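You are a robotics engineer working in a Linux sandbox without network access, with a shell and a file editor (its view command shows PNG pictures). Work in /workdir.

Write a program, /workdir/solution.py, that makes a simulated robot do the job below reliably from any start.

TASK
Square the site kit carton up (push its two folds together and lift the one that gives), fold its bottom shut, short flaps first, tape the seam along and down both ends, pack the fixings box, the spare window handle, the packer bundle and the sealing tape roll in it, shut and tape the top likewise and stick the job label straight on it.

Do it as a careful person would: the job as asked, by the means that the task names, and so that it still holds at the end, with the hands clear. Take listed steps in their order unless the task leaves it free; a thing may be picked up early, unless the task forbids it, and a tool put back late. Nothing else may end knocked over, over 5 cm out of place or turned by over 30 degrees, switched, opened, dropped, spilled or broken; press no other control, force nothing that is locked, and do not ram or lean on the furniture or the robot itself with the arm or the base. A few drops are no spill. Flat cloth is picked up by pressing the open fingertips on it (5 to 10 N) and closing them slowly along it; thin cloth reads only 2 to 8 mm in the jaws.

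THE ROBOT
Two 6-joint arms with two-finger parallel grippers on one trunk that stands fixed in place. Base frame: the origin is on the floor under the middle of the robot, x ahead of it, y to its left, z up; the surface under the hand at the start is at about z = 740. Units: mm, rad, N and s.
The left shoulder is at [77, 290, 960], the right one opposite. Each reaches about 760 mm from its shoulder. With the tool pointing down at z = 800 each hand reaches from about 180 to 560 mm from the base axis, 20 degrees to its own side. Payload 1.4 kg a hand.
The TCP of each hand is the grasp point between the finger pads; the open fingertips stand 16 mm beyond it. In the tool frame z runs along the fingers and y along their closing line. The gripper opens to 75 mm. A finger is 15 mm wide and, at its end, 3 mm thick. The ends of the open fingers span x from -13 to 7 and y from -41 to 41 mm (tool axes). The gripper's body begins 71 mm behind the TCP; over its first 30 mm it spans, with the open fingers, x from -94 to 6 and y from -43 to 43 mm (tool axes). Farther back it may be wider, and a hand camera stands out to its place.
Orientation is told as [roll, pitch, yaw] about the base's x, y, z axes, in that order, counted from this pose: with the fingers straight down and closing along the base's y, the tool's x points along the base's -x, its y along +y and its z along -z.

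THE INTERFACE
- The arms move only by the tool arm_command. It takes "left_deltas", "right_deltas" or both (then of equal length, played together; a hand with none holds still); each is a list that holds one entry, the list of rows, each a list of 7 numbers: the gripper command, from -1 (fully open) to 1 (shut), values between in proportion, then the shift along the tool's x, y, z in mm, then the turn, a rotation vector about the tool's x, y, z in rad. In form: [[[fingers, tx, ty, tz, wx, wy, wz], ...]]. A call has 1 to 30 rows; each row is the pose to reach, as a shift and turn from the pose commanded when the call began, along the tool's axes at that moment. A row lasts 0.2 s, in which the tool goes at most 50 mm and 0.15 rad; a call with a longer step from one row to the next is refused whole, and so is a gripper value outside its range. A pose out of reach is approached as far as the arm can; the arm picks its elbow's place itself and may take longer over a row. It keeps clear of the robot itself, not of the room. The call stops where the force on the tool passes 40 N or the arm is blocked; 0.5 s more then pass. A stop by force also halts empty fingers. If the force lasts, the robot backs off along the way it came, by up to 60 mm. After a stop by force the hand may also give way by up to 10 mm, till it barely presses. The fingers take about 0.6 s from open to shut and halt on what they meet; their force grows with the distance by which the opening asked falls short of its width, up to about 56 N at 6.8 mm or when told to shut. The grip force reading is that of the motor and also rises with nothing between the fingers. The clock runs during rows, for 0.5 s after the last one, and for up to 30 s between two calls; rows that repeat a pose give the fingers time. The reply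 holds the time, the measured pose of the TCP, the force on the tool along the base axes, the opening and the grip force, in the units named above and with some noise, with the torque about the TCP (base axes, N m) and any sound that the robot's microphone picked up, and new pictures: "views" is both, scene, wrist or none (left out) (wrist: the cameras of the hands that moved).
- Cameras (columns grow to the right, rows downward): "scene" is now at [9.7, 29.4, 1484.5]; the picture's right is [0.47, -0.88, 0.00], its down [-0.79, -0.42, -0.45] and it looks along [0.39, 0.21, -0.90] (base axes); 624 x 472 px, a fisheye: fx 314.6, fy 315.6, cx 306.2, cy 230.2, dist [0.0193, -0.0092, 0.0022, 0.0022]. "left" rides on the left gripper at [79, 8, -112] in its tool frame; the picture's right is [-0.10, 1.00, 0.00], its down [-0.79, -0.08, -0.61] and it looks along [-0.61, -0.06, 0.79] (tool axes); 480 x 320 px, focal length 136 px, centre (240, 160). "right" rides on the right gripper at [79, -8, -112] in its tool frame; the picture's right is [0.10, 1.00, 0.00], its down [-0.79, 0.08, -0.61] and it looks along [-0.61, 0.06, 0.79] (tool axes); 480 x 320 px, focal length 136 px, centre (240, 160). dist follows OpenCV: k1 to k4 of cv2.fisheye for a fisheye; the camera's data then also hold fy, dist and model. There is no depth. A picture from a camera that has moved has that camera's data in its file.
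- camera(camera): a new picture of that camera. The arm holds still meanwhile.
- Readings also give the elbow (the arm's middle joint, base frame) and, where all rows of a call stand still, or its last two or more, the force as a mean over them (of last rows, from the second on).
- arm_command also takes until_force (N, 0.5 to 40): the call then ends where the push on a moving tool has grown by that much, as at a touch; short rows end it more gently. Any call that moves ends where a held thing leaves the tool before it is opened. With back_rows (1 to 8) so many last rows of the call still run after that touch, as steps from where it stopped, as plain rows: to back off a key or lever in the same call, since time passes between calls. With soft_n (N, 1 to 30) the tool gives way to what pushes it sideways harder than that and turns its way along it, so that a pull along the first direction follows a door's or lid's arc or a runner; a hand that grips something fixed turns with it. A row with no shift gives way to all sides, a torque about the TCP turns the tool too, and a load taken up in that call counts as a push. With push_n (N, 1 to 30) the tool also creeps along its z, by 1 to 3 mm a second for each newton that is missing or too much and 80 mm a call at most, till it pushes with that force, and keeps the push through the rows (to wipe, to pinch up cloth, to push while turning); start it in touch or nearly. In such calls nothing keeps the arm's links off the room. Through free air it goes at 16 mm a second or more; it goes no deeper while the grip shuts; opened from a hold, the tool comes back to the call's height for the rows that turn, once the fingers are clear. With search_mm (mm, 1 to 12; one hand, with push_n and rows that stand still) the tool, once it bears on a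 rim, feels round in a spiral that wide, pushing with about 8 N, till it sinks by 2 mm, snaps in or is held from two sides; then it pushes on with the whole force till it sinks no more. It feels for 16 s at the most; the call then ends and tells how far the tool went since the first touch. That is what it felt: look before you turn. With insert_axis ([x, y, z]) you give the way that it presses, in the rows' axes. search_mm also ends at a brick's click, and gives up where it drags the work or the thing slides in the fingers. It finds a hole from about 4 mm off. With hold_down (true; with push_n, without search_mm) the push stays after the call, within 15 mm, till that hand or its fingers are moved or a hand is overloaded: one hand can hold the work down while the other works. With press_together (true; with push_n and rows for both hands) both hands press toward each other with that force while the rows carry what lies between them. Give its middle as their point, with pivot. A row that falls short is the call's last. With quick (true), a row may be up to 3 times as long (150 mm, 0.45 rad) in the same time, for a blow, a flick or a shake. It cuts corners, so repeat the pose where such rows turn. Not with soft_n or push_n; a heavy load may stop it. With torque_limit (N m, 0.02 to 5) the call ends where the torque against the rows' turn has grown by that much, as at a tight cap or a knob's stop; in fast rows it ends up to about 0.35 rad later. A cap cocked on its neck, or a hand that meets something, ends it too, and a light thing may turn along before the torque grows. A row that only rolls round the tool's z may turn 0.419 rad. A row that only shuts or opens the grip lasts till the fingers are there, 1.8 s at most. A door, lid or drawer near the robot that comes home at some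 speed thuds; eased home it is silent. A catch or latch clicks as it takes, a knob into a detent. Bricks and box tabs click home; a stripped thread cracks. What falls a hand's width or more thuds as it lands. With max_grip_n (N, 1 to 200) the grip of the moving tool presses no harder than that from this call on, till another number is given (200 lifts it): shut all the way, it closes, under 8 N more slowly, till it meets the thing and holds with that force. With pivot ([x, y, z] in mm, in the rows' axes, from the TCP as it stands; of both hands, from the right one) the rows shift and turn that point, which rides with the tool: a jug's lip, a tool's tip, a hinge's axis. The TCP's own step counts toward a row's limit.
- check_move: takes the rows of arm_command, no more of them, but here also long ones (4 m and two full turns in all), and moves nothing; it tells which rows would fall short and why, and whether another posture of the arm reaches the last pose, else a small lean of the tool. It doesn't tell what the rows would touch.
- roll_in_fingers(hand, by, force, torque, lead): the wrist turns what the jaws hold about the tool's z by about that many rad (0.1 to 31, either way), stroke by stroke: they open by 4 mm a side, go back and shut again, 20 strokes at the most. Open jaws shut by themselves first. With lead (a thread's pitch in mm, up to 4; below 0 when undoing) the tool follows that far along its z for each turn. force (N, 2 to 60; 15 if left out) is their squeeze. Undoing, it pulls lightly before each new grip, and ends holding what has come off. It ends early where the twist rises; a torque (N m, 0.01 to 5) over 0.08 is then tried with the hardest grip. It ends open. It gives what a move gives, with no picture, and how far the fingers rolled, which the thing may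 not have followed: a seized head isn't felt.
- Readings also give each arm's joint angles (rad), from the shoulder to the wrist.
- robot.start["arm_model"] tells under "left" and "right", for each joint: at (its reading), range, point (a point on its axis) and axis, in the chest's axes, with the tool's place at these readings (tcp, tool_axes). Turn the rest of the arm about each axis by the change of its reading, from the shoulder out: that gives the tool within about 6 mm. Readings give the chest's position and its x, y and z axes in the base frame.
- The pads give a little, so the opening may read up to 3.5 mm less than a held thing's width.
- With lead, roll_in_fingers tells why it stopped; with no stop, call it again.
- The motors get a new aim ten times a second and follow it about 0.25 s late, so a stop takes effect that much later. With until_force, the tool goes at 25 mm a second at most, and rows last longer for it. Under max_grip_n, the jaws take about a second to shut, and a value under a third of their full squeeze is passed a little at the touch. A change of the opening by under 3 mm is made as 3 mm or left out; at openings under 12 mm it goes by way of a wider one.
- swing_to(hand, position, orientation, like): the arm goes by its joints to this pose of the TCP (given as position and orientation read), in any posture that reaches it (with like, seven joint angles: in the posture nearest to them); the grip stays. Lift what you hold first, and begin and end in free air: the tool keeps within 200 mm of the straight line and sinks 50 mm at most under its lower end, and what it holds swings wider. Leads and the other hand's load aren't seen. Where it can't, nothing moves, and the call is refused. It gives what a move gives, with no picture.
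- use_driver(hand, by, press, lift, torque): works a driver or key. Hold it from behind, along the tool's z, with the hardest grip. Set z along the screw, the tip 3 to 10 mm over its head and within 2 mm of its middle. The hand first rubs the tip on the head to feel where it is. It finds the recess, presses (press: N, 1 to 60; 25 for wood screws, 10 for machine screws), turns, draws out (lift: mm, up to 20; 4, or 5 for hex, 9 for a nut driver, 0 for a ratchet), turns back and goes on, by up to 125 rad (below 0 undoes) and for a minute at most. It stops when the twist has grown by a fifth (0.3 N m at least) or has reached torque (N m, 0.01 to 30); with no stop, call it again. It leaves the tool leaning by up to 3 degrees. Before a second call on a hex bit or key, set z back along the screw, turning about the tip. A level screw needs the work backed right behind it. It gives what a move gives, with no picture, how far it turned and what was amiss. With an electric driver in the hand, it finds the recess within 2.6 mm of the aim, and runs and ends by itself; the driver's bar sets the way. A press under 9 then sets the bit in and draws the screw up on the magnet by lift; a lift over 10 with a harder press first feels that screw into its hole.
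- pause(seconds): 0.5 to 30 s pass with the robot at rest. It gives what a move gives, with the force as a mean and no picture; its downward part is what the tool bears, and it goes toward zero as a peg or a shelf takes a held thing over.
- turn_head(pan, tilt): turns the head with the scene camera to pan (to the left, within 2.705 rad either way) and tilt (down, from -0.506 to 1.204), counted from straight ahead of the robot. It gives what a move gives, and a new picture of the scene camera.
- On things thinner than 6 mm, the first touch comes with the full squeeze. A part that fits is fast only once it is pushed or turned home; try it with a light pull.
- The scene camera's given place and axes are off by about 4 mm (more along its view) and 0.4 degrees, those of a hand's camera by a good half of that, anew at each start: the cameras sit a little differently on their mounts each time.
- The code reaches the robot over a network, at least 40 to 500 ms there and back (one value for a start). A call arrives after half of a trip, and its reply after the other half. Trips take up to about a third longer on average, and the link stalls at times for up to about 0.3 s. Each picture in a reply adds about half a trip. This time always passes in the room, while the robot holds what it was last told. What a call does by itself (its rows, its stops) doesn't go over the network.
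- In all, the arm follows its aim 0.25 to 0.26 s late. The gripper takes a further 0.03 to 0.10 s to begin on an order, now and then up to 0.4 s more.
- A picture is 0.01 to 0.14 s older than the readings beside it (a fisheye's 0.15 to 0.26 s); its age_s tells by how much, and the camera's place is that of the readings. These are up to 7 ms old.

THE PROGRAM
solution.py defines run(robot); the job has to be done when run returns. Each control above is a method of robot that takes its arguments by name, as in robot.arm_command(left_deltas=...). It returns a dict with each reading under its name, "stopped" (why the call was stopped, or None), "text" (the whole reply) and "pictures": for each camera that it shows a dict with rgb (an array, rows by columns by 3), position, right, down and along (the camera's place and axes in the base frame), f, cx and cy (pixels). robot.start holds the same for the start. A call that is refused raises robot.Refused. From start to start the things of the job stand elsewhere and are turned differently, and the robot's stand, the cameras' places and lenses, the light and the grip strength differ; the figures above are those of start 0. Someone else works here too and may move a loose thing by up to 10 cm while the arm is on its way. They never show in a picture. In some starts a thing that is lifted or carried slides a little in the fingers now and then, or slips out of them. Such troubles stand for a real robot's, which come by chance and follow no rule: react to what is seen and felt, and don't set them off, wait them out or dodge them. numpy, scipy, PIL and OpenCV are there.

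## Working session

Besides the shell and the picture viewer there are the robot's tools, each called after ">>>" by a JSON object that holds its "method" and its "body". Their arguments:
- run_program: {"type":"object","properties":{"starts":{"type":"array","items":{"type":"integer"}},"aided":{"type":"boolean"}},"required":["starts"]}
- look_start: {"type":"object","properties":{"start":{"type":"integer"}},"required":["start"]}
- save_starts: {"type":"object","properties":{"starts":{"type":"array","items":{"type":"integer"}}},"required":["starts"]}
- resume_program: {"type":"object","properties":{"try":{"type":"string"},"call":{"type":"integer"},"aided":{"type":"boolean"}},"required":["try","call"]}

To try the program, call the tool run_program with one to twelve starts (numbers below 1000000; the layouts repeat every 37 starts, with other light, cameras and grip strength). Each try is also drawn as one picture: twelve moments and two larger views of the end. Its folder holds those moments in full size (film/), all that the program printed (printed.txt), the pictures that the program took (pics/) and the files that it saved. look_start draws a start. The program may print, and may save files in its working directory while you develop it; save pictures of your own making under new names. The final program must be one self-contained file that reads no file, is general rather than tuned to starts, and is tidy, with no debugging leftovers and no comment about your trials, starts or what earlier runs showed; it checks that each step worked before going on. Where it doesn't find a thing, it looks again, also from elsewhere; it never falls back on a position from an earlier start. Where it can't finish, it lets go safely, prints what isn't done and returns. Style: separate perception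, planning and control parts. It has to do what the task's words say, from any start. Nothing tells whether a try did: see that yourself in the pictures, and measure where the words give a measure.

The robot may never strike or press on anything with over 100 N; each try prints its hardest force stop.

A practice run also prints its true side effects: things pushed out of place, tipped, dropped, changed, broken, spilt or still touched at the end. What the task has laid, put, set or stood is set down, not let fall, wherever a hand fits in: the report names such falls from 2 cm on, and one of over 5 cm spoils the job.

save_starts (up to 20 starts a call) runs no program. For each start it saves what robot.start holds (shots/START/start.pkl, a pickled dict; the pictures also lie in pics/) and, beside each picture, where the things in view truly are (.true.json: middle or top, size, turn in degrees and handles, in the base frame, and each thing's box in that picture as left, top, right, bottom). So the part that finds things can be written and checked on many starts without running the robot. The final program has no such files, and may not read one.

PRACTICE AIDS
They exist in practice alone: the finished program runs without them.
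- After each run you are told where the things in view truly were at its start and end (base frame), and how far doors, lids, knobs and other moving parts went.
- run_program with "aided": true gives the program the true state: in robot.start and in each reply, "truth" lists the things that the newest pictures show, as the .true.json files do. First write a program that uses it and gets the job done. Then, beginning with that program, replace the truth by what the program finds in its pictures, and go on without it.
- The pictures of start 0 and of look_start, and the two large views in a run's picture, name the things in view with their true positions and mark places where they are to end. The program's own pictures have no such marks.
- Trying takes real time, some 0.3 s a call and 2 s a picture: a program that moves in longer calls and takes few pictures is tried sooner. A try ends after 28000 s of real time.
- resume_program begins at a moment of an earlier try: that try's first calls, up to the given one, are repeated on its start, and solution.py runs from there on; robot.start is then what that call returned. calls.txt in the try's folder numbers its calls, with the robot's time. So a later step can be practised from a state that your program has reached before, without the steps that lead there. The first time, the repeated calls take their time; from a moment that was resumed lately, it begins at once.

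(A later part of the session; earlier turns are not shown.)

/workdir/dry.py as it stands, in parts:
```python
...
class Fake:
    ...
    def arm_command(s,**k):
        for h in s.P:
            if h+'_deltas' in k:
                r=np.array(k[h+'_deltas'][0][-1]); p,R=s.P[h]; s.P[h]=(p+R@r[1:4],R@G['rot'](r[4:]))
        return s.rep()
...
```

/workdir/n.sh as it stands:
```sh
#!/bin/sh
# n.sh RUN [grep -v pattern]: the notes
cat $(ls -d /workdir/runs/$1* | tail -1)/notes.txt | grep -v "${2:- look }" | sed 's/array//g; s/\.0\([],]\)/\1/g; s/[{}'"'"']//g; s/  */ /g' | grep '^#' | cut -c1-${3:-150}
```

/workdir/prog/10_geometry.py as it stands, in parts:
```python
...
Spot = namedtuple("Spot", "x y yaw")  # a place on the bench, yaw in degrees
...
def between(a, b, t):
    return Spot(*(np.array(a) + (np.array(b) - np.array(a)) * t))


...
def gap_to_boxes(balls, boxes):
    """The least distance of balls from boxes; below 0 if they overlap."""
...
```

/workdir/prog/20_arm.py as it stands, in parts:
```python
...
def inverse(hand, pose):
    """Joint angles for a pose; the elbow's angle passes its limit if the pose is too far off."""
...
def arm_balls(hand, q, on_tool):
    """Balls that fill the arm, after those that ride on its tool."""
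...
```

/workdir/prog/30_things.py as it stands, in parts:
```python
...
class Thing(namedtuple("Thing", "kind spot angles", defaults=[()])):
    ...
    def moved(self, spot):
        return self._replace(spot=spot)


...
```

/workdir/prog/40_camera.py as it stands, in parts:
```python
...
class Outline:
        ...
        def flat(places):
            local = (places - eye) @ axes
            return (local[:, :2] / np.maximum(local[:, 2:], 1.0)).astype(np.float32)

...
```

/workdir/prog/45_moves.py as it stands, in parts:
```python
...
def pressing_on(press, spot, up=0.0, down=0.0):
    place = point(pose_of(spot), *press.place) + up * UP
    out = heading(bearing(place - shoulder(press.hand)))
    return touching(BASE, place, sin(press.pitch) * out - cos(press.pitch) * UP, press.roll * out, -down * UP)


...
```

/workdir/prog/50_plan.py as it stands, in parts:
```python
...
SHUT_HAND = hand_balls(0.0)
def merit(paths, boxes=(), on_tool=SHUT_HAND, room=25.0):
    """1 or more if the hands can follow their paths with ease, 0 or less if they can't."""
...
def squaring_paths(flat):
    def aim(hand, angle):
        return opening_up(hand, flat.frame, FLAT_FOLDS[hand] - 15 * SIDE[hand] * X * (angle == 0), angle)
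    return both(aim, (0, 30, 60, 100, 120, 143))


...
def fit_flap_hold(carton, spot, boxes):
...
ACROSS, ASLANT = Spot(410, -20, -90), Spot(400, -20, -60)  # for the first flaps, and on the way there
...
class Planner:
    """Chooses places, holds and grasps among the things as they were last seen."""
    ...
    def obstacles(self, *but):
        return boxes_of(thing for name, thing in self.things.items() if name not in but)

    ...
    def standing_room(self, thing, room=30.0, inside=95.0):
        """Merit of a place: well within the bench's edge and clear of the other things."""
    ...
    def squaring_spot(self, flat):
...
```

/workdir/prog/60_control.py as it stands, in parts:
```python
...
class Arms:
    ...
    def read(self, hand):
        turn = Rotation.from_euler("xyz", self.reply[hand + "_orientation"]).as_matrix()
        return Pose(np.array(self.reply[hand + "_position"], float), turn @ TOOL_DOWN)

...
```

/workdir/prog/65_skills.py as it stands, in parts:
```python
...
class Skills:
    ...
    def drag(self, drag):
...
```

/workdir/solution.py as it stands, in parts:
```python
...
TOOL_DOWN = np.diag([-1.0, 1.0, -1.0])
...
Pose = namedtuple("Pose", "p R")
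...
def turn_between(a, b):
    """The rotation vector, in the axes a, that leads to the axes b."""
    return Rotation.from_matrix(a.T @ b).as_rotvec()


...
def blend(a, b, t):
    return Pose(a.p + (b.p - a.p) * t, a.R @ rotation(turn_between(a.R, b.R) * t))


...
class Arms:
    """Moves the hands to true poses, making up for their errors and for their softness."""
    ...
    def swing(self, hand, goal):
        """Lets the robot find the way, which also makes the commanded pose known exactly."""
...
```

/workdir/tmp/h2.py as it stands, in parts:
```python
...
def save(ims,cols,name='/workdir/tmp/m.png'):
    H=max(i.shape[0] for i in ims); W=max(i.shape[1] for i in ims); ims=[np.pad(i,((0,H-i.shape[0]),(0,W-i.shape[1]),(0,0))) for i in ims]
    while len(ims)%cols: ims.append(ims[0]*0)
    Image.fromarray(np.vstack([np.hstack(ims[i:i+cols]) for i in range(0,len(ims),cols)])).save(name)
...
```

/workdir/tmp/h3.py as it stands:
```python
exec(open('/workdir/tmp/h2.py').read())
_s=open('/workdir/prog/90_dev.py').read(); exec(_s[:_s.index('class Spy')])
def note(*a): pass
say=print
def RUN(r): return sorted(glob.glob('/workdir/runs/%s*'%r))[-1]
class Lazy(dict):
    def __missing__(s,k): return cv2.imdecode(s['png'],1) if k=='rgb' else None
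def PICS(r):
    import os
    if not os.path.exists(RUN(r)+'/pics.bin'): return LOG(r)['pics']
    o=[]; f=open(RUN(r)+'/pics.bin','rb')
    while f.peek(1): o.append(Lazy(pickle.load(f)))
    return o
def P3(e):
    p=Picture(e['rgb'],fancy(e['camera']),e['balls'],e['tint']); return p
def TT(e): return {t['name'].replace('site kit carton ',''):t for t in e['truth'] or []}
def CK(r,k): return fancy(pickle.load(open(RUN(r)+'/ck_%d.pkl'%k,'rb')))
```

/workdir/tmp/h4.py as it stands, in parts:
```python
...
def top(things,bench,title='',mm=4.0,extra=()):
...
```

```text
truly, at the end (base frame, mm): site kit carton middle [394.0, -157.0, 864.0], turned -18.0 degrees; spare window handle middle [565.0, 398.0, 749.0], turned 5.0 degrees; packer bundle middle [485.0, 333.0, 752.0], turned -177.0 degrees; job label middle [710.0, 130.0, 815.0], turned -90.0 degrees; site kit carton left bottom flap middle [351.0, -64.0, 910.0], turned to 87.7 degrees (shut 90.0, open 0.0); site kit carton left wall middle [315.0, -50.0, 864.0], turned to 87.4 degrees (shut 90.0, open 0.0); site kit carton back wall middle [449.0, -14.0, 864.0], turned to 92.6 degrees (shut 90.0, open 0.0); site kit carton front top flap middle [394.0, -157.0, 778.0], turned to 1.0 degrees (shut 90.0, open 0.0); site kit carton left top flap middle [316.0, -50.0, 782.0], turned to 1.0 degrees (shut 90.0, open 0.0); site kit carton right top flap middle [527.0, -121.0, 782.0], turned to -0.0 degrees (shut 90.0, open 0.0); site kit carton back top flap middle [449.0, -14.0, 778.0], turned to 0.6 degrees (shut 90.0, open 0.0)
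truly, parts that move: site kit carton front bottom flap turns from 90 (shut) to 0 (open) degrees: 0 at the start, 0 to 0.6 on the way, 0.6 at the end; site kit carton left bottom flap turns from 90 (shut) to 0 (open) degrees: 0 at the start, 0 to 145 on the way, 87.7 at the end; site kit carton back bottom flap turns from 90 (shut) to 0 (open) degrees: 0 at the start, -11 to 45.6 on the way, 20.5 at the end; site kit carton left wall turns from 90 (shut) to 0 (open) degrees: 2 at the start, 2 to 135 on the way, 87.4 at the end; site kit carton back wall turns from 90 (shut) to 0 (open) degrees: 178 at the start, 45 to 178 on the way, 92.6 at the end; site kit carton left top flap turns from 90 (shut) to 0 (open) degrees: 0 at the start, 0 to 1.1 on the way, 1 at the end; site kit carton back top flap turns from 90 (shut) to 0 (open) degrees: 0 at the start, 0 to 0.7 on the way, 0.6 at the end; site kit carton front top flap turns from 90 (shut) to 0 (open) degrees: 0 at the start, 0 to 1.5 on the way, 1 at the end
#224 TROUBLE the carton has been moved
#252 TROUBLE the carton has been moved
#273 TROUBLE the carton has been moved
#281 TROUBLE the carton has been moved
#281 FAILED in 5 fold the bottom long flaps Trouble('the carton has been moved')
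  File "solution.py", line 2693, in attempt

start 207: the program ran to its end; ended at 992 s after 369 calls; force stops 0; side effects: site gun is still touched; picture: runs/077_start207/film.png
truly, at the start (base frame, mm): site kit carton middle [444.0, -271.0, 742.0], turned -71.0 degrees; fixings box middle [371.0, -84.0, 756.0], turned 175.0 degrees; site kit carton inside top [404.0, -285.0, 818.0], turned -71.0 degrees; spare window handle middle [510.0, 2.0, 749.0], turned 169.0 degrees; packer bundle middle [537.0, 137.0, 752.0], turned 41.0 degrees; sealing tape roll middle [367.0, 29.0, 750.0], turned -143.0 degrees; job label middle [673.0, -56.0, 815.0], turned -81.0 degrees; site kit carton left bottom flap middle [354.0, -265.0, 748.0], turned to 0.0 degrees (shut 90.0, open 0.0); site kit carton front bottom flap middle [362.0, -300.0, 742.0], turned to 0.0 degrees (shut 90.0, open 0.0); site kit carton left wall middle [432.0, -238.0, 748.0], turned to 2.0 degrees (shut 90.0, open 0.0); site kit carton left top flap middle [510.0, -211.0, 748.0], turned to 0.0 degrees (shut 90.0, open 0.0); site kit carton front top flap middle [525.0, -243.0, 742.0], turned to 0.0 degrees (shut 90.0, open 0.0); site kit carton back bottom flap middle [411.0, -441.0, 751.0], turned to 0.0 degrees (shut 90.0, open 0.0); site kit carton back wall middle [493.0, -413.0, 751.0], turned to 178.0 degrees (shut 90.0, open 0.0); site kit carton back top flap middle [575.0, -385.0, 751.0], turned to 0.0 degrees (shut 90.0, open 0.0)
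truly, at the end (base frame, mm): site kit carton middle [386.0, -90.0, 864.0], turned -18.0 degrees; fixings box middle [377.0, 282.0, 756.0], turned 178.0 degrees; site kit carton inside top [409.0, -17.0, 906.0], turned -18.0 degrees; spare window handle middle [482.0, 217.0, 749.0], turned -6.0 degrees; packer bundle middle [503.0, 299.0, 752.0], turned 1.0 degrees; sealing tape roll middle [352.0, 205.0, 750.0], turned -153.0 degrees; job label middle [673.0, -56.0, 815.0], turned -81.0 degrees; red tape gun middle [595.0, -711.0, 769.0], turned 41.0 degrees
truly, parts that move: site kit carton left bottom flap turns from 90 (shut) to 0 (open) degrees: 0 at the start, 0 to 151.8 on the way, 92 at the end; site kit carton front bottom flap turns from 90 (shut) to 0 (open) degrees: 0 at the start, -1.4 to 87.3 on the way, 51.1 at the end; site kit carton left wall turns from 90 (shut) to 0 (open) degrees: 2 at the start, 2 to 135 on the way, 87.4 at the end; site kit carton left top flap turns from 90 (shut) to 0 (open) degrees: 0 at the start, 0 to 1.3 on the way, 1.2 at the end; site kit carton front top flap turns from 90 (shut) to 0 (open) degrees: 0 at the start, 0 to 1.6 on the way, 0.3 at the end; site kit carton back bottom flap turns from 90 (shut) to 0 (open) degrees: 0 at the start, -17.8 to 88.9 on the way, 52.3 at the end; site kit carton back wall turns from 90 (shut) to 0 (open) degrees: 178 at the start, 45 to 178 on the way, 92.6 at the end; site kit carton back top flap turns from 90 (shut) to 0 (open) degrees: 0 at the start, 0 to 2.2 on the way, 1.5 at the end
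#321 TROUBLE the tape gun is not in the jaws
#337 TROUBLE the tape gun is not in the jaws
#353 TROUBLE the tape gun is not in the jaws
#369 TROUBLE the tape gun is not in the jaws
#369 FAILED in 6 tape the bottom Trouble('the tape gun is not in the jaws')
  File "solution.py", line 2693, in attempt

start 208: the program ran to its end; ended at 1388 s after 520 calls; force stops 0; side effects: none; picture: runs/077_start208/film.png
truly, at the start (base frame, mm): site kit carton middle [427.0, -237.0, 742.0], turned -99.0 degrees; fixings box middle [346.0, 15.0, 756.0], turned -40.0 degrees; site kit carton inside top [385.0, -230.0, 818.0], turned -99.0 degrees; spare window handle middle [506.0, 10.0, 749.0], turned -98.0 degrees; packer bundle middle [319.0, 144.0, 752.0], turned 62.0 degrees; sealing tape roll middle [459.0, 134.0, 750.0], turned -19.0 degrees; job label middle [617.0, 25.0, 815.0], turned -98.0 degrees; site kit carton left bottom flap middle [350.0, -190.0, 748.0], turned to 0.0 degrees (shut 90.0, open 0.0); site kit carton front bottom flap middle [341.0, -224.0, 742.0], turned to 0.0 degrees (shut 90.0, open 0.0); site kit carton left wall middle [432.0, -202.0, 748.0], turned to 2.0 degrees (shut 90.0, open 0.0); site kit carton back bottom flap middle [318.0, -372.0, 751.0], turned to 0.0 degrees (shut 90.0, open 0.0); site kit carton back wall middle [404.0, -385.0, 751.0], turned to 178.0 degrees (shut 90.0, open 0.0); site kit carton left top flap middle [513.0, -215.0, 748.0], turned to 0.0 degrees (shut 90.0, open 0.0); site kit carton back top flap middle [489.0, -398.0, 751.0], turned to 0.0 degrees (shut 90.0, open 0.0)
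truly, at the end (base frame, mm): site kit carton middle [339.0, -78.0, 790.0], turned 160.0 degrees; fixings box middle [324.0, 336.0, 756.0], turned 4.0 degrees; site kit carton inside top [365.0, -6.0, 748.0], turned 160.0 degrees; spare window handle middle [458.0, 346.0, 749.0], turned 2.0 degrees; packer bundle middle [324.0, 263.0, 752.0], turned -4.0 degrees; sealing tape roll middle [419.0, 271.0, 750.0], turned -20.0 degrees; job label middle [617.0, 25.0, 815.0], turned -98.0 degrees; red tape gun middle [395.0, -682.0, 769.0], turned 30.0 degrees
truly, parts that move: site kit carton left bottom flap turns from 90 (shut) to 0 (open) degrees: 0 at the start, 0 to 150.7 on the way, 89.8 at the end; site kit carton front bottom flap turns from 90 (shut) to 0 (open) degrees: 0 at the start, -1.2 to 90.4 on the way, 90.1 at the end; site kit carton left wall turns from 90 (shut) to 0 (open) degrees: 2 at the start, 2 to 135 on the way, 87.6 at the end; site kit carton back bottom flap turns from 90 (shut) to 0 (open) degrees: 0 at the start, -16 to 90.1 on the way, 90 at the end; site kit carton back wall turns from 90 (shut) to 0 (open) degrees: 178 at the start, 45 to 178 on the way, 92.4 at the end; site kit carton left top flap turns from 90 (shut) to 0 (open) degrees: 0 at the start, 0 to 1.3 on the way, 1.1 at the end; site kit carton back top flap turns from 90 (shut) to 0 (open) degrees: 0 at the start, -0.3 to 2.8 on the way, 0.7 at the end; site kit carton front top flap turns from 90 (shut) to 0 (open) degrees: 0 at the start, 0 to 2.3 on the way, 0.9 at the end
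#496 TROUBLE the fixings box is not seen
#504 TROUBLE the fixings box is not seen
#512 TROUBLE the fixings box is not seen
#520 TROUBLE the fixings box is not seen
#520 FAILED in 8 pack the fixings box Trouble('the fixings box is not seen')
  File "solution.py", line 2693, in attempt

start 211: the program ran to its end; ended at 2293 s after 985 calls; force stops 0; side effects: none; picture: runs/077_start211/film.png
truly, at the start (base frame, mm): site kit carton middle [351.0, -251.0, 742.0], turned -87.0 degrees; fixings box middle [439.0, 176.0, 756.0], turned 174.0 degrees; site kit carton inside top [309.0, -253.0, 818.0], turned -87.0 degrees; spare window handle middle [550.0, -176.0, 749.0], turned 18.0 degrees; packer bundle middle [347.0, 26.0, 752.0], turned -171.0 degrees; sealing tape roll middle [256.0, 152.0, 750.0], turned -27.0 degrees; job label middle [580.0, 52.0, 815.0], turned -72.0 degrees; site kit carton left wall middle [349.0, -216.0, 748.0], turned to 2.0 degrees (shut 90.0, open 0.0); site kit carton left bottom flap middle [267.0, -221.0, 748.0], turned to 0.0 degrees (shut 90.0, open 0.0); site kit carton front bottom flap middle [265.0, -256.0, 742.0], turned to 0.0 degrees (shut 90.0, open 0.0); site kit carton left top flap middle [431.0, -211.0, 748.0], turned to 0.0 degrees (shut 90.0, open 0.0); site kit carton front top flap middle [437.0, -246.0, 742.0], turned to 0.0 degrees (shut 90.0, open 0.0); site kit carton back wall middle [359.0, -401.0, 751.0], turned to 178.0 degrees (shut 90.0, open 0.0); site kit carton back bottom flap middle [273.0, -406.0, 751.0], turned to 0.0 degrees (shut 90.0, open 0.0); site kit carton back top flap middle [446.0, -396.0, 751.0], turned to 0.0 degrees (shut 90.0, open 0.0); label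 feeder middle [605.0, 61.0, 777.0], turned -72.0 degrees
truly, at the end (base frame, mm): job label middle [398.0, -102.0, 840.0], turned -116.0 degrees
truly, parts that move: site kit carton left wall turns from 90 (shut) to 0 (open) degrees: 2 at the start, 2 to 135 on the way, 88.1 at the end; site kit carton left bottom flap turns from 90 (shut) to 0 (open) degrees: 0 at the start, 0 to 143.7 on the way, 89.7 at the end; site kit carton front bottom flap turns from 90 (shut) to 0 (open) degrees: 0 at the start, -1.8 to 90.3 on the way, 90 at the end; site kit carton left top flap turns from 90 (shut) to 0 (open) degrees: 0 at the start, -0.3 to 144.2 on the way, 87.5 at the end; site kit carton front top flap turns from 90 (shut) to 0 (open) degrees: 0 at the start, 0 to 90.3 on the way, 90.1 at the end; site kit carton back wall turns from 90 (shut) to 0 (open) degrees: 178 at the start, 45 to 178 on the way, 90.6 at the end; site kit carton back bottom flap turns from 90 (shut) to 0 (open) degrees: 0 at the start, -23.8 to 89.7 on the way, 89.6 at the end; site kit carton back top flap turns from 90 (shut) to 0 (open) degrees: 0 at the start, 0 to 90 on the way, 90 at the end
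#535 TROUBLE the window handle has been moved
#985 ended after 18 press it on

start 216: the program ran to its end; ended at 208 s after 109 calls; force stops 0; side effects: none; picture: runs/077_start216/film.png
truly, at the start (base frame, mm): fixings box middle [289.0, 47.0, 756.0], turned -141.0 degrees; site kit carton inside top [387.0, -312.0, 818.0], turned 7.0 degrees; spare window handle middle [406.0, 17.0, 749.0], turned -105.0 degrees; packer bundle middle [365.0, 251.0, 752.0], turned -37.0 degrees; sealing tape roll middle [484.0, 147.0, 750.0], turned -176.0 degrees; job label middle [545.0, 13.0, 815.0], turned -91.0 degrees; site kit carton left wall middle [348.0, -274.0, 748.0], turned to 2.0 degrees (shut 90.0, open 0.0); site kit carton left top flap middle [338.0, -192.0, 748.0], turned to 0.0 degrees (shut 90.0, open 0.0); site kit carton front top flap middle [373.0, -184.0, 742.0], turned to 0.0 degrees (shut 90.0, open 0.0); site kit carton left bottom flap middle [357.0, -356.0, 748.0], turned to 0.0 degrees (shut 90.0, open 0.0); site kit carton front bottom flap middle [392.0, -356.0, 742.0], turned to 0.0 degrees (shut 90.0, open 0.0); site kit carton back wall middle [531.0, -253.0, 751.0], turned to 178.0 degrees (shut 90.0, open 0.0); site kit carton back top flap middle [522.0, -167.0, 751.0], turned to 0.0 degrees (shut 90.0, open 0.0); site kit carton back bottom flap middle [541.0, -339.0, 751.0], turned to 0.0 degrees (shut 90.0, open 0.0); site kit carton right top flap middle [557.0, -167.0, 744.0], turned to -0.0 degrees (shut 90.0, open 0.0); red tape gun middle [474.0, -513.0, 769.0], turned 22.0 degrees
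truly, at the end (base frame, mm): fixings box middle [407.0, 334.0, 756.0], turned -177.0 degrees; site kit carton inside top [387.0, -312.0, 818.0], turned 7.0 degrees; spare window handle middle [285.0, 223.0, 749.0], turned -9.0 degrees; packer bundle middle [365.0, 251.0, 752.0], turned -37.0 degrees; sealing tape roll middle [504.0, 332.0, 750.0], turned -173.0 degrees; job label middle [545.0, 13.0, 815.0], turned -91.0 degrees; site kit carton left bottom flap middle [357.0, -356.0, 748.0], turned to 0.0 degrees (shut 90.0, open 0.0); site kit carton front bottom flap middle [392.0, -356.0, 742.0], turned to 0.0 degrees (shut 90.0, open 0.0); red tape gun middle [474.0, -513.0, 769.0], turned 22.0 degrees
truly, parts that move: site kit carton left wall turns from 90 (shut) to 0 (open) degrees: 2 at the start, 2 to 2 on the way, 2 at the end; site kit carton left top flap turns from 90 (shut) to 0 (open) degrees: 0 at the start, 0 to 0 on the way, 0 at the end; site kit carton front top flap turns from 90 (shut) to 0 (open) degrees: 0 at the start, 0 to 0 on the way, 0 at the end; site kit carton left bottom flap turns from 90 (shut) to 0 (open) degrees: 0 at the start, 0 to 0 on the way, 0 at the end; site kit carton front bottom flap turns from 90 (shut) to 0 (open) degrees: 0 at the start, 0 to 0 on the way, 0 at the end; site kit carton back wall turns from 90 (shut) to 0 (open) degrees: 178 at the start, 178 to 178 on the way, 178 at the end; site kit carton back top flap turns from 90 (shut) to 0 (open) degrees: 0 at the start, 0 to 0 on the way, 0 at the end; site kit carton back bottom flap turns from 90 (shut) to 0 (open) degrees: 0 at the start, 0 to 0 on the way, 0 at the end
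#103 TROUBLE no place suits the carton
#105 TROUBLE no place suits the carton
#107 TROUBLE no place suits the carton
#109 TROUBLE no place suits the carton
#109 FAILED in 2 square the carton up Trouble('no place suits the carton')
  File "solution.py", line 2693, in attempt

start 218: the program ran to its end; ended at 338 s after 165 calls; force stops 0; side effects: site carton back is still touched; picture: runs/077_start218/film.png
truly, at the start (base frame, mm): fixings box middle [427.0, -51.0, 756.0], turned 178.0 degrees; site kit carton inside top [523.0, -228.0, 818.0], turned -125.0 degrees; spare window handle middle [541.0, 84.0, 749.0], turned 176.0 degrees; packer bundle middle [570.0, 174.0, 752.0], turned -31.0 degrees; sealing tape roll middle [413.0, 70.0, 750.0], turned 38.0 degrees; job label middle [686.0, 85.0, 815.0], turned -93.0 degrees; site kit carton back bottom flap middle [402.0, -326.0, 751.0], turned to 0.0 degrees (shut 90.0, open 0.0); site kit carton right bottom flap middle [385.0, -357.0, 744.0], turned to -0.0 degrees (shut 90.0, open 0.0); site kit carton front bottom flap middle [487.0, -203.0, 742.0], turned to 0.0 degrees (shut 90.0, open 0.0); site kit carton left bottom flap middle [510.0, -176.0, 748.0], turned to 0.0 degrees (shut 90.0, open 0.0); site kit carton back wall middle [473.0, -375.0, 751.0], turned to 178.0 degrees (shut 90.0, open 0.0); site kit carton left wall middle [578.0, -223.0, 748.0], turned to 2.0 degrees (shut 90.0, open 0.0); site kit carton back top flap middle [544.0, -424.0, 751.0], turned to 0.0 degrees (shut 90.0, open 0.0)
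truly, at the end (base frame, mm): fixings box middle [415.0, 335.0, 756.0], turned -178.0 degrees; site kit carton inside top [525.0, -229.0, 819.0], turned -125.0 degrees; spare window handle middle [501.0, 249.0, 749.0], turned -4.0 degrees; packer bundle middle [536.0, 342.0, 752.0], turned 2.0 degrees; sealing tape roll middle [392.0, 251.0, 750.0], turned 35.0 degrees; job label middle [683.0, 95.0, 815.0], turned -98.0 degrees; site kit carton right wall middle [453.0, -405.0, 744.0], turned to 2.0 degrees (shut 90.0, open 0.0); site kit carton right top flap middle [520.0, -452.0, 744.0], turned to -0.0 degrees (shut 90.0, open 0.0); site kit carton back wall middle [473.0, -376.0, 751.0], turned to 178.0 degrees (shut 90.0, open 0.0); site kit carton back top flap middle [544.0, -425.0, 751.0], turned to 0.0 degrees (shut 90.0, open 0.0); site kit carton right bottom flap middle [386.0, -357.0, 744.0], turned to -0.0 degrees (shut 90.0, open 0.0); site kit carton back bottom flap middle [403.0, -326.0, 751.0], turned to 0.0 degrees (shut 90.0, open 0.0); site kit carton front bottom flap middle [489.0, -203.0, 742.0], turned to 0.0 degrees (shut 90.0, open 0.0); site kit carton left wall middle [580.0, -224.0, 748.0], turned to 2.0 degrees (shut 90.0, open 0.0); site kit carton left top flap middle [647.0, -272.0, 748.0], turned to 0.0 degrees (shut 90.0, open 0.0); site kit carton left bottom flap middle [512.0, -177.0, 748.0], turned to 0.0 degrees (shut 90.0, open 0.0)
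truly, parts that move: site kit carton back bottom flap turns from 90 (shut) to 0 (open) degrees: 0 at the start, 0 to 0 on the way, 0 at the end; site kit carton right bottom flap turns from 90 (shut) to 0 (open) degrees: -0 at the start, -0 to -0 on the way, -0 at the end; site kit carton front bottom flap turns from 90 (shut) to 0 (open) degrees: 0 at the start, 0 to 0 on the way, 0 at the end; site kit carton left bottom flap turns from 90 (shut) to 0 (open) degrees: 0 at the start, 0 to 0 on the way, 0 at the end; site kit carton back wall turns from 90 (shut) to 0 (open) degrees: 178 at the start, 178 to 178 on the way, 178 at the end; site kit carton left wall turns from 90 (shut) to 0 (open) degrees: 2 at the start, 2 to 2 on the way, 2 at the end; site kit carton back top flap turns from 90 (shut) to 0 (open) degrees: 0 at the start, 0 to 0 on the way, 0 at the end; site kit carton left top flap turns from 90 (shut) to 0 (open) degrees: 0 at the start, 0 to 0 on the way, 0 at the end
#160 TROUBLE stopped in row 17 (left hand): the arm was blocked; the commanded pose is now the measured one
#163 TROUBLE the left hand falls short: row 6 (row 6: the arm can't take that pose from this posture; short by 27.0 mm and 0.087 rad)
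#163 TROUBLE row 1 steps farther than a row can; nothing moved
#163 TROUBLE row 1 steps farther than a row can; nothing moved
#163 FAILED in 2 square the carton up Trouble('row 1 steps farther than a row can; nothing moved')
  File "solution.py", line 2693, in attempt
```

```bash
cd /workdir; ./n.sh 077_start216 'find ' 260 | tail -12 | head -5; ./n.sh 077_start218 'find ' 260 | tail -14 | head -9;  ./n.sh 077_start193 'find \|confirm\|grip\|set ' 200 | tail -34 | head -32
```

```text
#102 look [(leaf, [803, -185, 0]), (cart, [379, -267, 6]), (tape, [474, -508, 22]), (labe, [543, 17, -2]), (pack, [362, 256, -38]), (fixi, [405, 340, 3]), (wind, [280, 226, -10]), (seal, [503, 337, 2])]
#102 == 1 make room cpu 2.72 clock 200.20
#103 look [(leaf, [803, -185, 0]), (cart, [379, -266, 6]), (tape, [474, -508, 22]), (labe, [543, 17, -2]), (pack, [362, 256, -38]), (fixi, [405, 340, 3]), (wind, [280, 226, -10]), (seal, [503, 337, 2])]
#103 TROUBLE no place suits the carton
#105 look [(leaf, [803, -185, 0]), (cart, [379, -266, 6]), (tape, [474, -508, 22]), (labe, [543, 17, -2]), (pack, [362, 256, -38]), (fixi, [405, 340, 3]), (wind, [280, 226, -10]), (seal, [503, 337, 2])]
#136 grip window handle 15.50 [ 0.6 -0.2 -0.9]
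#147 set 15.50 [-2.8 0.2 1.6]
#151 look [(leaf, [938, -357, 6]), (cart, [567, -248, -124]), (tape, [596, -675, 12]), (labe, [694, 89, -3]), (fixi, [427, 337, 3]), (pack, [553, 344, 3]), (seal, [399, 253, -4]), (wind, [511, 251, -5])]
#151 == 1 make room cpu 4.83 clock 300.40
#152 look [(leaf, [938, -357, 6]), (cart, [567, -248, -124]), (tape, [596, -675, 12]), (labe, [694, 89, -3]), (fixi, [427, 337, 3]), (pack, [553, 344, 3]), (seal, [399, 253, -4]), (wind, [511, 251, -6])]
#158 confirm carton None [-0.6 0.3 -0.3] [2.] 0.87 94
#159 follow left: [1, -1, 9], right: [3, -1, 7]
#160 TROUBLE stopped in row 17 (left hand): the arm was blocked; the commanded pose is now the measured one
#163 short left ["row 6 (row 6: the arm cant take that pose from this posture; short by 27.0 mm and 0.087 rad)"]
#180 short left ["row 4 (row 4: the arm would meet the robots body; short by 8.0 mm and 0.017 rad)"]
#180 follow left: [-5, 14, 43], right: [9, -37, -19]
#181 short left ["row 4 (row 4: the arm would meet the robots body; short by 4.0 mm and 0.017 rad)"]
#181 follow left: [-4, 13, 43], right: [40, -118, -36]
#183 follow left: [9, -22, 81], right: [24, -124, 5]
#185 follow right: [79, -138, -33]
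#186 short left [row 9 (row 9: joint 4 at its end (1 is at the shoulder); short by 6.0 mm and 0.017 rad)]
#188 short right [row 4 (row 4: joint 4 at its end (1 is at the shoulder); short by 11.0 mm and 0.035 rad)]
#190 look [(leaf, [800, -354, -6]), (cart, [320, -24, -71]), (tape, [506, -676, 34]), (labe, [552, -66, -13]), (fixi, [364, 288, -1]), (wind, [340, 228, -9]), (pack, [492, 305, -1]), (seal, [462, 232,
#194 short left ["row 4 (row 4: the arm would meet the robots body; short by 6.0 mm and 0.017 rad)"]
#194 follow left: [-1, 14, 43], right: [17, -57, -40]
#195 short left ["row 4 (row 4: the arm would meet the robots body; short by 4.0 mm and 0.017 rad)"]
#195 follow left: [-0, 13, 44], right: [40, -141, -54]
#197 follow left: [8, -20, 81], right: [17, -150, -4]
#199 follow right: [78, -167, -60]
#200 short left [row 7 (row 7: joint 4 at its end (1 is at the shoulder); short by 23.0 mm and 0.07 rad)]
#200 TROUBLE the left hand falls short: row 7 (row 7: joint 4 at its end (1 is at the shoulder); short by 23.0 mm and 0.07 rad)
#201 short right [row 21 (row 21: joint 4 at its end (1 is at the shoulder); short by 5.0 mm and 0.017 rad)]
#204 short right [row 1 (row 1: joint 4 at its end (1 is at the shoulder); short by 34.0 mm and 0.07 rad)]
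#204 TROUBLE the right hand falls short: row 1 (row 1: joint 4 at its end (1 is at the shoulder); short by 34.0 mm and 0.07 rad)
#206 short right [row 5 (row 5: joint 4 at its end (1 is at the shoulder); short by 23.0 mm and 0.052 rad)]
#206 TROUBLE the right hand falls short: row 5 (row 5: joint 4 at its end (1 is at the shoulder); short by 23.0 mm and 0.052 rad)
#208 short right [row 8 (row 8: joint 4 at its end (1 is at the shoulder); short by 13.0 mm and 0.035 rad)]
#210 look [(leaf, [800, -354, -6]), (cart, [301, 74, -79]), (tape, [506, -676, 34]), (labe, [552, -66, -13]), (fixi, [364, 288, -1]), (wind, [340, 228, -8]), (pack, [492, 305, -1]), (seal, [462, 232, 
#214 short left ["row 4 (row 4: the arm would meet the robots body; short by 4.0 mm and 0.0 rad)"]
#214 follow left: [1, 12, 39], right: [10, -54, -37]
#215 short left ["row 5 (row 5: the arm would meet the robots body; short by 3.0 mm and 0.035 rad)"]
#215 follow left: [0, 12, 39], right: [23, -138, -51]
#217 follow left: [5, -22, 77], right: [-5, -155, -1]
#219 follow right: [50, -175, -63]
#220 short left [row 6 (row 6: joint 4 at its end (1 is at the shoulder); short by 10.0 mm and 0.035 rad)]
#222 TROUBLE stopped in row 9 (right hand): the force on the tool passed its limit at 57 N (the readings are from after the stop); the commanded pose is now the measured one
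```

```bash
cd /workdir && cat tmp/pl.py; cat tmp/h4.py
```

```text
exec(open('/workdir/tmp/h4.py').read())
def f(s): return '%3.0f,%4.0f,%3.0f'%tuple(s)
import os; SHORT=os.environ.get('SHORT')
LAST=[1]; _sf=Planner.spot_for
def sf(self,thing,merits,spots):
    r=_sf(self,thing,merits,spots); LAST[0]=min(merits(thing if r==thing.spot else thing.moved(r))); return r
Planner.spot_for=sf
def go(n):
    L=LAY[n]; T=dict(L['things']); P=Planner(L['bench'],T); o='%2d fr%3.0f F %s'%(n,P.front,f(T['carton'].spot)); t0=time.process_time(); tm=[]; ims=[]
    def tk():
        nonlocal t0; t=time.process_time(); tm.append(t-t0); t0=t
    def carry(c,pick):
        nonlocal o
        for k in range(3):
            s=pick(c)
            if s==c.spot:
                if LAST[0]<0.6: o+=' !!%.1f'%LAST[0]
                return c
            m,sh=P.carry(c,s); o+=' >%s%s(%.1f)'%('F' if sh and isinstance(sh.hold,FlapHold) else '',f(sh.landed.spot) if sh else f(s),m)
            if not sh: raise Trouble('carry')
            c=sh.landed
        raise Trouble('loop')
    try:
        def do(tr):
            nonlocal o
            if isinstance(tr,Drag): o+=' DRAG'+tr.presses[0].hand[0]; T[tr.thing.kind.name]=tr.thing.moved(tr.spot); return
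            k=tr.thing.kind; o+=' %s%s'%(k.name[0],'R' if tr.hand=='right' and k is not GUN else '')+'(%.0f/%.0f)'%(math.degrees(math.acos(-tr.grasp.R[2,2])),abs(math.degrees(math.asin(tr.grasp.R[2,1]))))
            if tr.target.p[2]>TABLE+1: del T[k.name]
            else: T[k.name]=Thing(k,Spot(*tr.target.p[:2],bearing(tr.target.R[:,0])))
        for k in range(10):
            tr=P.clearing()
            if not tr: break
            do(tr)
        o+=''.join(' LEFT '+k.name for k in CONTENTS if P.in_the_way(T[k.name])); tk(); ims.append(top(T.values(),L['bench'],str(n),6.0))
        if SHORT=='2': return o,ims
        c=T['carton']; s=P.squaring_spot(c); tk(); o+=' !!%.1f'%LAST[0] if LAST[0]<0.6 else ''
        if s!=c.spot: d=P.drag(c,s); o+=' drag %s(%.1f %s)'%(f(s),d.merit,[(p.pitch,p.roll) for p in d.option.presses])
        m,sh=P.stand_up(Thing(LYING,s,(90.,))); tk(); c=sh.landed; o+=' up %s(%.1f %d/%d)'%(f(c.spot),m,sh.hold.turn,sh.hold.slant)
        c=carry(c,P.folding_spot); o+=' T'
        c=carry(c._replace(angles=(85,85,0,0)),P.taping_spot); tk(); T['carton']=c; home=T[GUN.name].spot
        if SHORT: return o+' t '+' '.join('%.0f'%x for x in tm),ims
        m,tr=P.gun_to_hand(); do(tr); o+='%s(%.1f)'%(f(T[GUN.name].spot),m); tk()
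        o+=' E'; c=carry(c._replace(angles=SHUT),P.tipping_spot); m,sh=P.tip_on_end(c); c=sh.landed; o+=' end %s(%.1f)'%(f(c.spot),m)
        m,sh=P.tip_upright(c); c=sh.landed; o+=' upr %s(%.1f)'%(f(c.spot),m); tk()
        o+=' P'; c=carry(c,P.packing_spot); tk(); T['carton']=c
        for k in CONTENTS:
            for j in range(3):
                if k.name in T: o+=' %.1f'%P.into_carton(T[k.name]).merit; do(P.packing(k))
        tk(); o+=' S'; c=carry(c,P.folding_spot); o+=' T'; c=carry(c._replace(angles=(85,85,0,0)),P.taping_spot); tk()
        T['carton']=c; m,tr=P.gun_home(home); do(tr); o+=' L'; c=carry(c._replace(angles=SHUT),P.labelling_spot); m,p=P.labelling(c); o+=' %s %d(%.1f)'%(p.hand[0],p.turn,m); tk()
    except Exception as e: o+=' FAIL %r'%e
    return o+' t '+' '.join('%.0f'%x for x in tm),ims
if __name__=='__main__':
    from multiprocessing import Pool
    with Pool(2) as p:
        I=[]
        for o,i in p.imap(go,[int(a) for a in sys.argv[1:]] or range(37)): print(o,flush=True); I+=i
        save(I,5)
exec(open('/workdir/tmp/h3.py').read())
LAY=fancy(pickle.load(open('/workdir/tmp/lay.pkl','rb')))
COL=dict(warm=(220,160,100),red=(230,40,40),green=(30,170,60),dark=(50,50,60),white=(250,250,250),bench=(150,175,165))
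def top(things,bench,title='',mm=4.0,extra=()):
    im=np.full((int(1000/mm),int(1500/mm),3),90,np.uint8)
    px=lambda P:np.stack([(600-P[...,1])/mm,(1000-P[...,0])/mm],-1).round().astype(np.int32)
    for t in [bench,*things]:
        for c,P in t.solids(): cv2.fillConvexPoly(im,cv2.convexHull(px(P)),COL[c])
        if t.kind is LYING: cv2.circle(im,tuple(px(point(t.frame,-110,-100,0))),3,(0,0,255),-1)
    for t in extra:
        for c,P in t.solids(): cv2.polylines(im,[cv2.convexHull(px(P))],True,(0,0,255))
    for h in SIDE: cv2.circle(im,tuple(px(shoulder(h))),3,(0,0,0),-1); cv2.circle(im,tuple(px(shoulder(h))),int(600/mm),(120,120,120),1)
    return text(im,title)
def jm(paths): return min(joint_margin(inverse(h,a.pose)) for h,p in paths.items() for a in p)
def show(name,paths):
    for h,p in paths.items():
        o=''
        for a in p:
            q=inverse(h,a.pose); m=np.r_[q-LIMITS[:,0],LIMITS[:,1]-q]; k=m.argmin(); o+=' %3d%s'%(100*m[k],'%d%s'%(k%6+1,'-+'[k//6]) and ('/%d%s'%(k%6+1,'-+'[k//6]) if m[k]<.2 else ''))
        print('%-8s %s'%(name,h[0]),o)
```

```bash
cd /workdir && ./n.sh 077_start193 'find \|grip\|set ' 200 | awk -F'[# ]' '$2>=120 && $2<=180' | cut -c1-170; python3 - <<'E'
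exec(open('/workdir/tmp/h4.py').read())
ims=[]
for r in ('077_start193','077_start216','077_start218'):
    d=CK(r,1)['job']; ims.append(top(d['things'].values(),d['bench'],r,3.5))
ims.append(cv2.resize(PICS('077_start218')[-1]['rgb'],ims[0].shape[1::-1]))
save(ims,2)
E
```

```text
#124 look [(leaf, [800, -354, -6]), (cart, [400, -274, -67]), (tape, [506, -676, 34]), (labe, [552, -66, -13]), (fixi, [364, 288, -1]), (wind, [340, 228, -9]), (pack, [49
#124 == 1 make room cpu 3.23 clock 298.00
#125 look [(leaf, [800, -354, -6]), (cart, [400, -274, -67]), (tape, [506, -675, 34]), (labe, [553, -66, -13]), (fixi, [364, 288, -1]), (wind, [340, 228, -9]), (pack, [49
#131 confirm carton None [-2.1 0. 0.7] [2.] 0.84 96
#132 follow left: [1, -2, 12], right: [3, -2, 6]
#133 follow left: [-4, 3, 5], right: [-5, 2, -0]
#134 follow left: [-2, -17, 5], right: [6, -12, 1]
#135 follow left: [-3, -3, 4], right: [0, 0, 1]
#136 follow left: [-2, -3, 4], right: [-0, 0, 1]
#137 follow left: [-4, -5, 4], right: [-1, -2, 1]
#138 follow left: [-4, 4, -14], right: [-4, 1, -4]
#143 look [(leaf, [800, -354, -6]), (cart, [381, -214, -68]), (tape, [506, -675, 34]), (labe, [553, -66, -13]), (fixi, [364, 288, -1]), (wind, [340, 228, -9]), (pack, [49
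#148 confirm carton None [-1.9 -0.1 0.6] [2.] 0.71 100
#149 follow left: [0, -2, 11], right: [2, -1, 5]
#150 follow left: [-4, 2, 5], right: [-6, 2, 0]
#151 follow left: [-3, -9, 5], right: [2, -10, 1]
#152 follow left: [-2, -8, 4], right: [1, -7, 1]
#153 follow left: [-1, -2, 4], right: [-1, 0, 1]
#154 follow left: [-2, -4, 4], right: [-1, -2, 1]
#155 follow left: [-3, 2, -11], right: [-5, 1, -7]
#160 look [(leaf, [800, -354, -6]), (cart, [381, -205, -69]), (tape, [506, -676, 34]), (labe, [553, -66, -13]), (fixi, [364, 288, -1]), (wind, [340, 228, -9]), (pack, [49
#164 confirm carton None [-0.4 0.1 0.2] [2.] 0.81 144
#165 follow left: [-6, 11, 1], right: [0, -4, -1]
#166 follow left: [-4, 12, 1], right: [-1, -5, -6]
#166 folds left: ([-112.5, 0. , 3.9]), right: ([254.6, -2.8, -4.2])
#167 follow left: [1, -4, 4], right: [-2, 5, 2]
#168 follow left: [-4, 4, -2], right: [28, -37, 12]
#169 follow left: [-17, 12, -4], right: [73, -49, 78]
#171 follow left: [3, -2, -0], right: [38, -40, 66]
#173 follow right: [-2, 2, -8]
#176 look [(leaf, [800, -354, -6]), (cart, [334, -80, -67]), (tape, [506, -675, 34]), (labe, [552, -65, -13]), (fixi, [364, 288, -1]), (wind, [340, 228, -9]), (pack, [492
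#179 confirm carton None [2. 1.1 0.4] [40.] 0.72 185
#180 short left ["row 4 (row 4: the arm would meet the robots body; short by 8.0 mm and 0.017 rad)"]
#180 follow left: [-5, 14, 43], right: [9, -37, -19]
```

View /workdir/tmp/m.png

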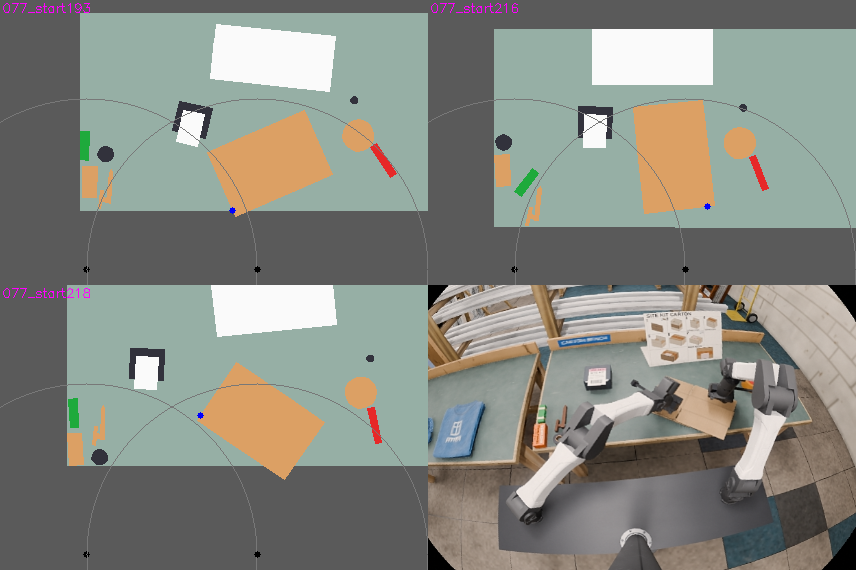

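```bash
cd /workdir && python3 - <<'E'
exec(open('/workdir/tmp/h4.py').read())
for c in LOG('077_start218')['calls']:
    if c['n']>=155:
        R=c['reply']; print(c['n'],c['name'],R['left_position'],R['left_joint angles'],R['left_elbow'],R['left_force'],c['stack'][1:4])
d=CK('077_start218',1)['job']; P=Planner(d['bench'],d['things']); c=d['things']['carton']
s=P.squaring_spot(c); m,dr=P.drag(c,s); print(s,m,dr.presses)
for pr in dr.presses:
    for sh in (0,.25,.5,1):
        a=pressing_on(pr,between(c.spot,s,sh)); q=inverse(pr.hand,a.pose); print(pr.hand,a.point,q.round(2).tolist(),gap_to_boxes(arm_balls(pr.hand,q,SHUT_HAND),P.obstacles('carton')))
print('216')
d=CK('077_start216',1)['job']; P=Planner(d['bench'],d['things']); flat=d['things']['carton']; boxes=P.obstacles('carton')
rows=[]
for x in range(320,460,20):
  for y in range(-250,1,25):
    for yaw in (-60,-70,-80,-90,-100):
        there=flat.moved(Spot(x,y,yaw))
        v=[merit(squaring_paths(there), boxes, room=15),P.standing_room(there._replace(angles=(125.0,)), 10),P.standing_room(there, 10)]
        if min(v)>0: 
            v+=[fit_flap_hold(there._replace(angles=(90.0,)), ASLANT, boxes).merit]
            if min(v)>0: v+=[min(P.standing_room(flat.moved(between(flat.spot,there.spot,s)),10) for s in (.25,.5,.75)),P.drag(flat,there.spot).merit]; rows.append((min(v[:4]),x,y,yaw,np.round(v,2).tolist()))
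for r in sorted(rows)[::-1][:14]: print(r[1:])
E
```

```text
155 arm_command [547.1, -180.2, 802.6] [0.85, 1.278, 0.0, 0.775, 0.312, 1.602, -1.473] [240.0, 94.9, 1035.9] [-3.1, 2.8, 0.9] ['move:1853', 'travel:1911', 'approach:2389']
156 arm_command [546.3, -180.3, 801.2] [0.85, 1.279, 0.0, 0.775, 0.311, 1.602, -1.473] [240.0, 94.9, 1035.9] [-0.9, 0.3, 0.7] ['move:1853', 'travel:1911', 'approach:2389']
157 arm_command [546.3, -180.3, 801.1] [0.85, 1.279, 0.0, 0.775, 0.311, 1.602, -1.473] [240.0, 94.9, 1035.9] [0.0, -0.2, 1.1] ['move:1853', 'travel:1911', 'approach:2389']
159 arm_command [545.4, -178.7, 764.9] [0.85, 1.349, 0.0, 0.778, 0.248, 1.602, -1.473] [242.9, 90.9, 1017.9] [-4.4, 5.3, 1.7] ['move:1853', 'follow:1999', 'follow:2782']
160 arm_command [548.3, -182.7, 765.1] [0.853, 1.358, 0.0, 0.782, 0.204, 1.609, -1.478] [243.1, 91.0, 1016.2] [0.2, -0.6, -1.0] ['move:1853', 'follow:1999', 'follow:2782']
161 arm_command [547.8, -181.9, 764.2] [0.853, 1.358, 0.0, 0.782, 0.209, 1.609, -1.478] [243.1, 91.0, 1016.2] [0.0, -0.7, 0.5] ['move:1853', 'relax:1890', 'withdraw:2450']
162 arm_command [458.5, 663.5, 1055.4] [-0.698, 0.81, 0.0, 0.463, 1.23, 1.592, -0.433] [222.0, 436.2, 1142.0] [3.7, 1.7, 0.7] ['move:1853', 'travel:1911', 'rest:1928']
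163 arm_command [334.0, 709.5, 1111.1] [-0.953, 0.745, 0.0, 0.304, 1.445, 1.592, -0.248] [175.0, 462.1, 1153.9] [-1.5, -1.1, -1.0] ['move:1853', 'travel:1911', 'rest:1928']
Spot(x=500, y=-175, yaw=np.float64(-89.99999999999999)) 1.6489964065589422 [Press(hand='left', place=array([-44.5, -36.6,   7. ]), pitch=45, roll=1.0), Press(hand='right', place=array([194.5,  36.6,   7. ]), pitch=10, roll=-1.0)]
left [ 561.1 -190.9  747. ] [0.85, 1.41, 0.7, 0.25, 1.62, -1.52] 122.36959583760878
left [ 536.1 -174.   747. ] [0.86, 1.24, 1.06, 0.06, 1.62, -1.52] 125.37969734992717
left [ 511.3 -158.4  747. ] [0.87, 1.12, 1.3, -0.07, 1.63, -1.51] 134.36814778613237
left [ 463.4 -130.5  747. ] [0.91, 0.96, 1.66, -0.26, 1.63, -1.51] 163.41132299812688
right [ 487.9 -429.9  747. ] [-0.2, 0.76, 1.69, 0.51, 1.59, -1.47] 168.07434846863748
right [ 499.  -421.3  747. ] [-0.17, 0.79, 1.64, 0.54, 1.59, -1.48] 164.2449535573602
right [ 511.3 -408.4  747. ] [-0.14, 0.82, 1.59, 0.56, 1.59, -1.48] 163.36556402033744
right [ 536.6 -369.5  747. ] [-0.05, 0.88, 1.48, 0.62, 1.59, -1.48] 176.85287489274776
216
(360, -125, -80, [0.81, 1.87, 1.87, 0.45, -1.87, 0.0])
(360, -50, -80, [0.73, 0.57, 0.57, 0.45, 1.61, 1.62])
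(360, -100, -80, [0.73, 1.43, 1.43, 0.45, -0.71, 0.0])
(360, -75, -80, [0.73, 1.0, 1.0, 0.45, 0.45, 1.62])
(380, -125, -70, [0.45, 1.21, 1.21, 1.41, -1.3, 0.0])
(380, -100, -70, [0.45, 0.35, 0.35, 1.03, -0.24, 0.0])
(360, -150, -80, [0.25, 1.9, 2.28, 0.45, -3.03, 0.0])
(360, -25, -90, [1.39, 0.22, 0.22, 0.55, 1.4, 0.0])
(360, -50, -90, [2.54, 0.22, 0.22, 0.55, 1.46, 0.0])
(360, -75, -90, [3.53, 0.22, 0.22, 0.55, 0.3, 0.0])
(360, -100, -90, [2.61, 0.22, 0.22, 0.55, -0.86, 0.0])
(360, -125, -90, [1.65, 0.22, 0.22, 0.55, -2.01, 0.0])
(360, -150, -90, [0.78, 0.22, 2.04, 0.55, -3.17, 0.0])
(360, -175, -90, [0.7, 0.22, 0.31, 0.55, -4.33, 0.0])
```

```bash
cd /workdir && cat prog/[0-8]*.py > solution.py && cat >> solution.py <<'E'

def note(*a): pass
say=print
np.set_printoptions(precision=1, suppress=True)
def run(robot):
    A=Arms(robot); h='right'
    def rep(s):
        r=A.reply; print(s,'t%.1f'%r['clock'],'read-told',A.read(h).p-A.told[h].p,np.degrees(turn_between(A.told[h].R,A.read(h).R)),r['stopped'],[r[k] for k in r if 'out of' in k])
    def raw(goal,n,**o):
        p,R=A.told[h]; rows=[blend(A.told[h],goal,(k+1)/n) for k in range(n)]; rows+=rows[-1:]*2
        A.reply=robot.arm_command(right_deltas=[[[-1,*(R.T@(r.p-p)).tolist(),*turn_between(R,r.R).tolist()] for r in rows]],**o); A.told[h]=goal
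    home=Pose(np.array([450.,-480,950]),TOOL_DOWN)
    A.swing(h,home); rep('swing')
    for far in (Pose(np.array([680.,-480,950]),TOOL_DOWN),Pose(np.array([400.,-480,1150]),TOOL_DOWN)):
        raw(far,12); rep('far'); print(A.reply['text'][:700])
        raw(home,12); rep('back')
        A.swing(h,home); rep('swing')
    A.swing(h,A.read(h)); rep('tiny swing')
    low=Pose(np.array([330.,-380,800]),TOOL_DOWN); raw(low,12); rep('low')
    for z in (765,756,720):
        raw(Pose(np.array([330.,-380,z]),TOOL_DOWN),8); rep('z%d'%z)
        try: A.swing(h,A.read(h)); rep('swing')
        except robot.Refused as e: print('refused',e)
    raw(Pose(np.array([330.,-380,600]),TOOL_DOWN),26); rep('push'); print(A.reply['text'][:400])
    A.told[h]=A.read(h); raw(Pose(np.array([450.,-480,950]),TOOL_DOWN),12); rep('up')
E
```

```text
(no output)
```

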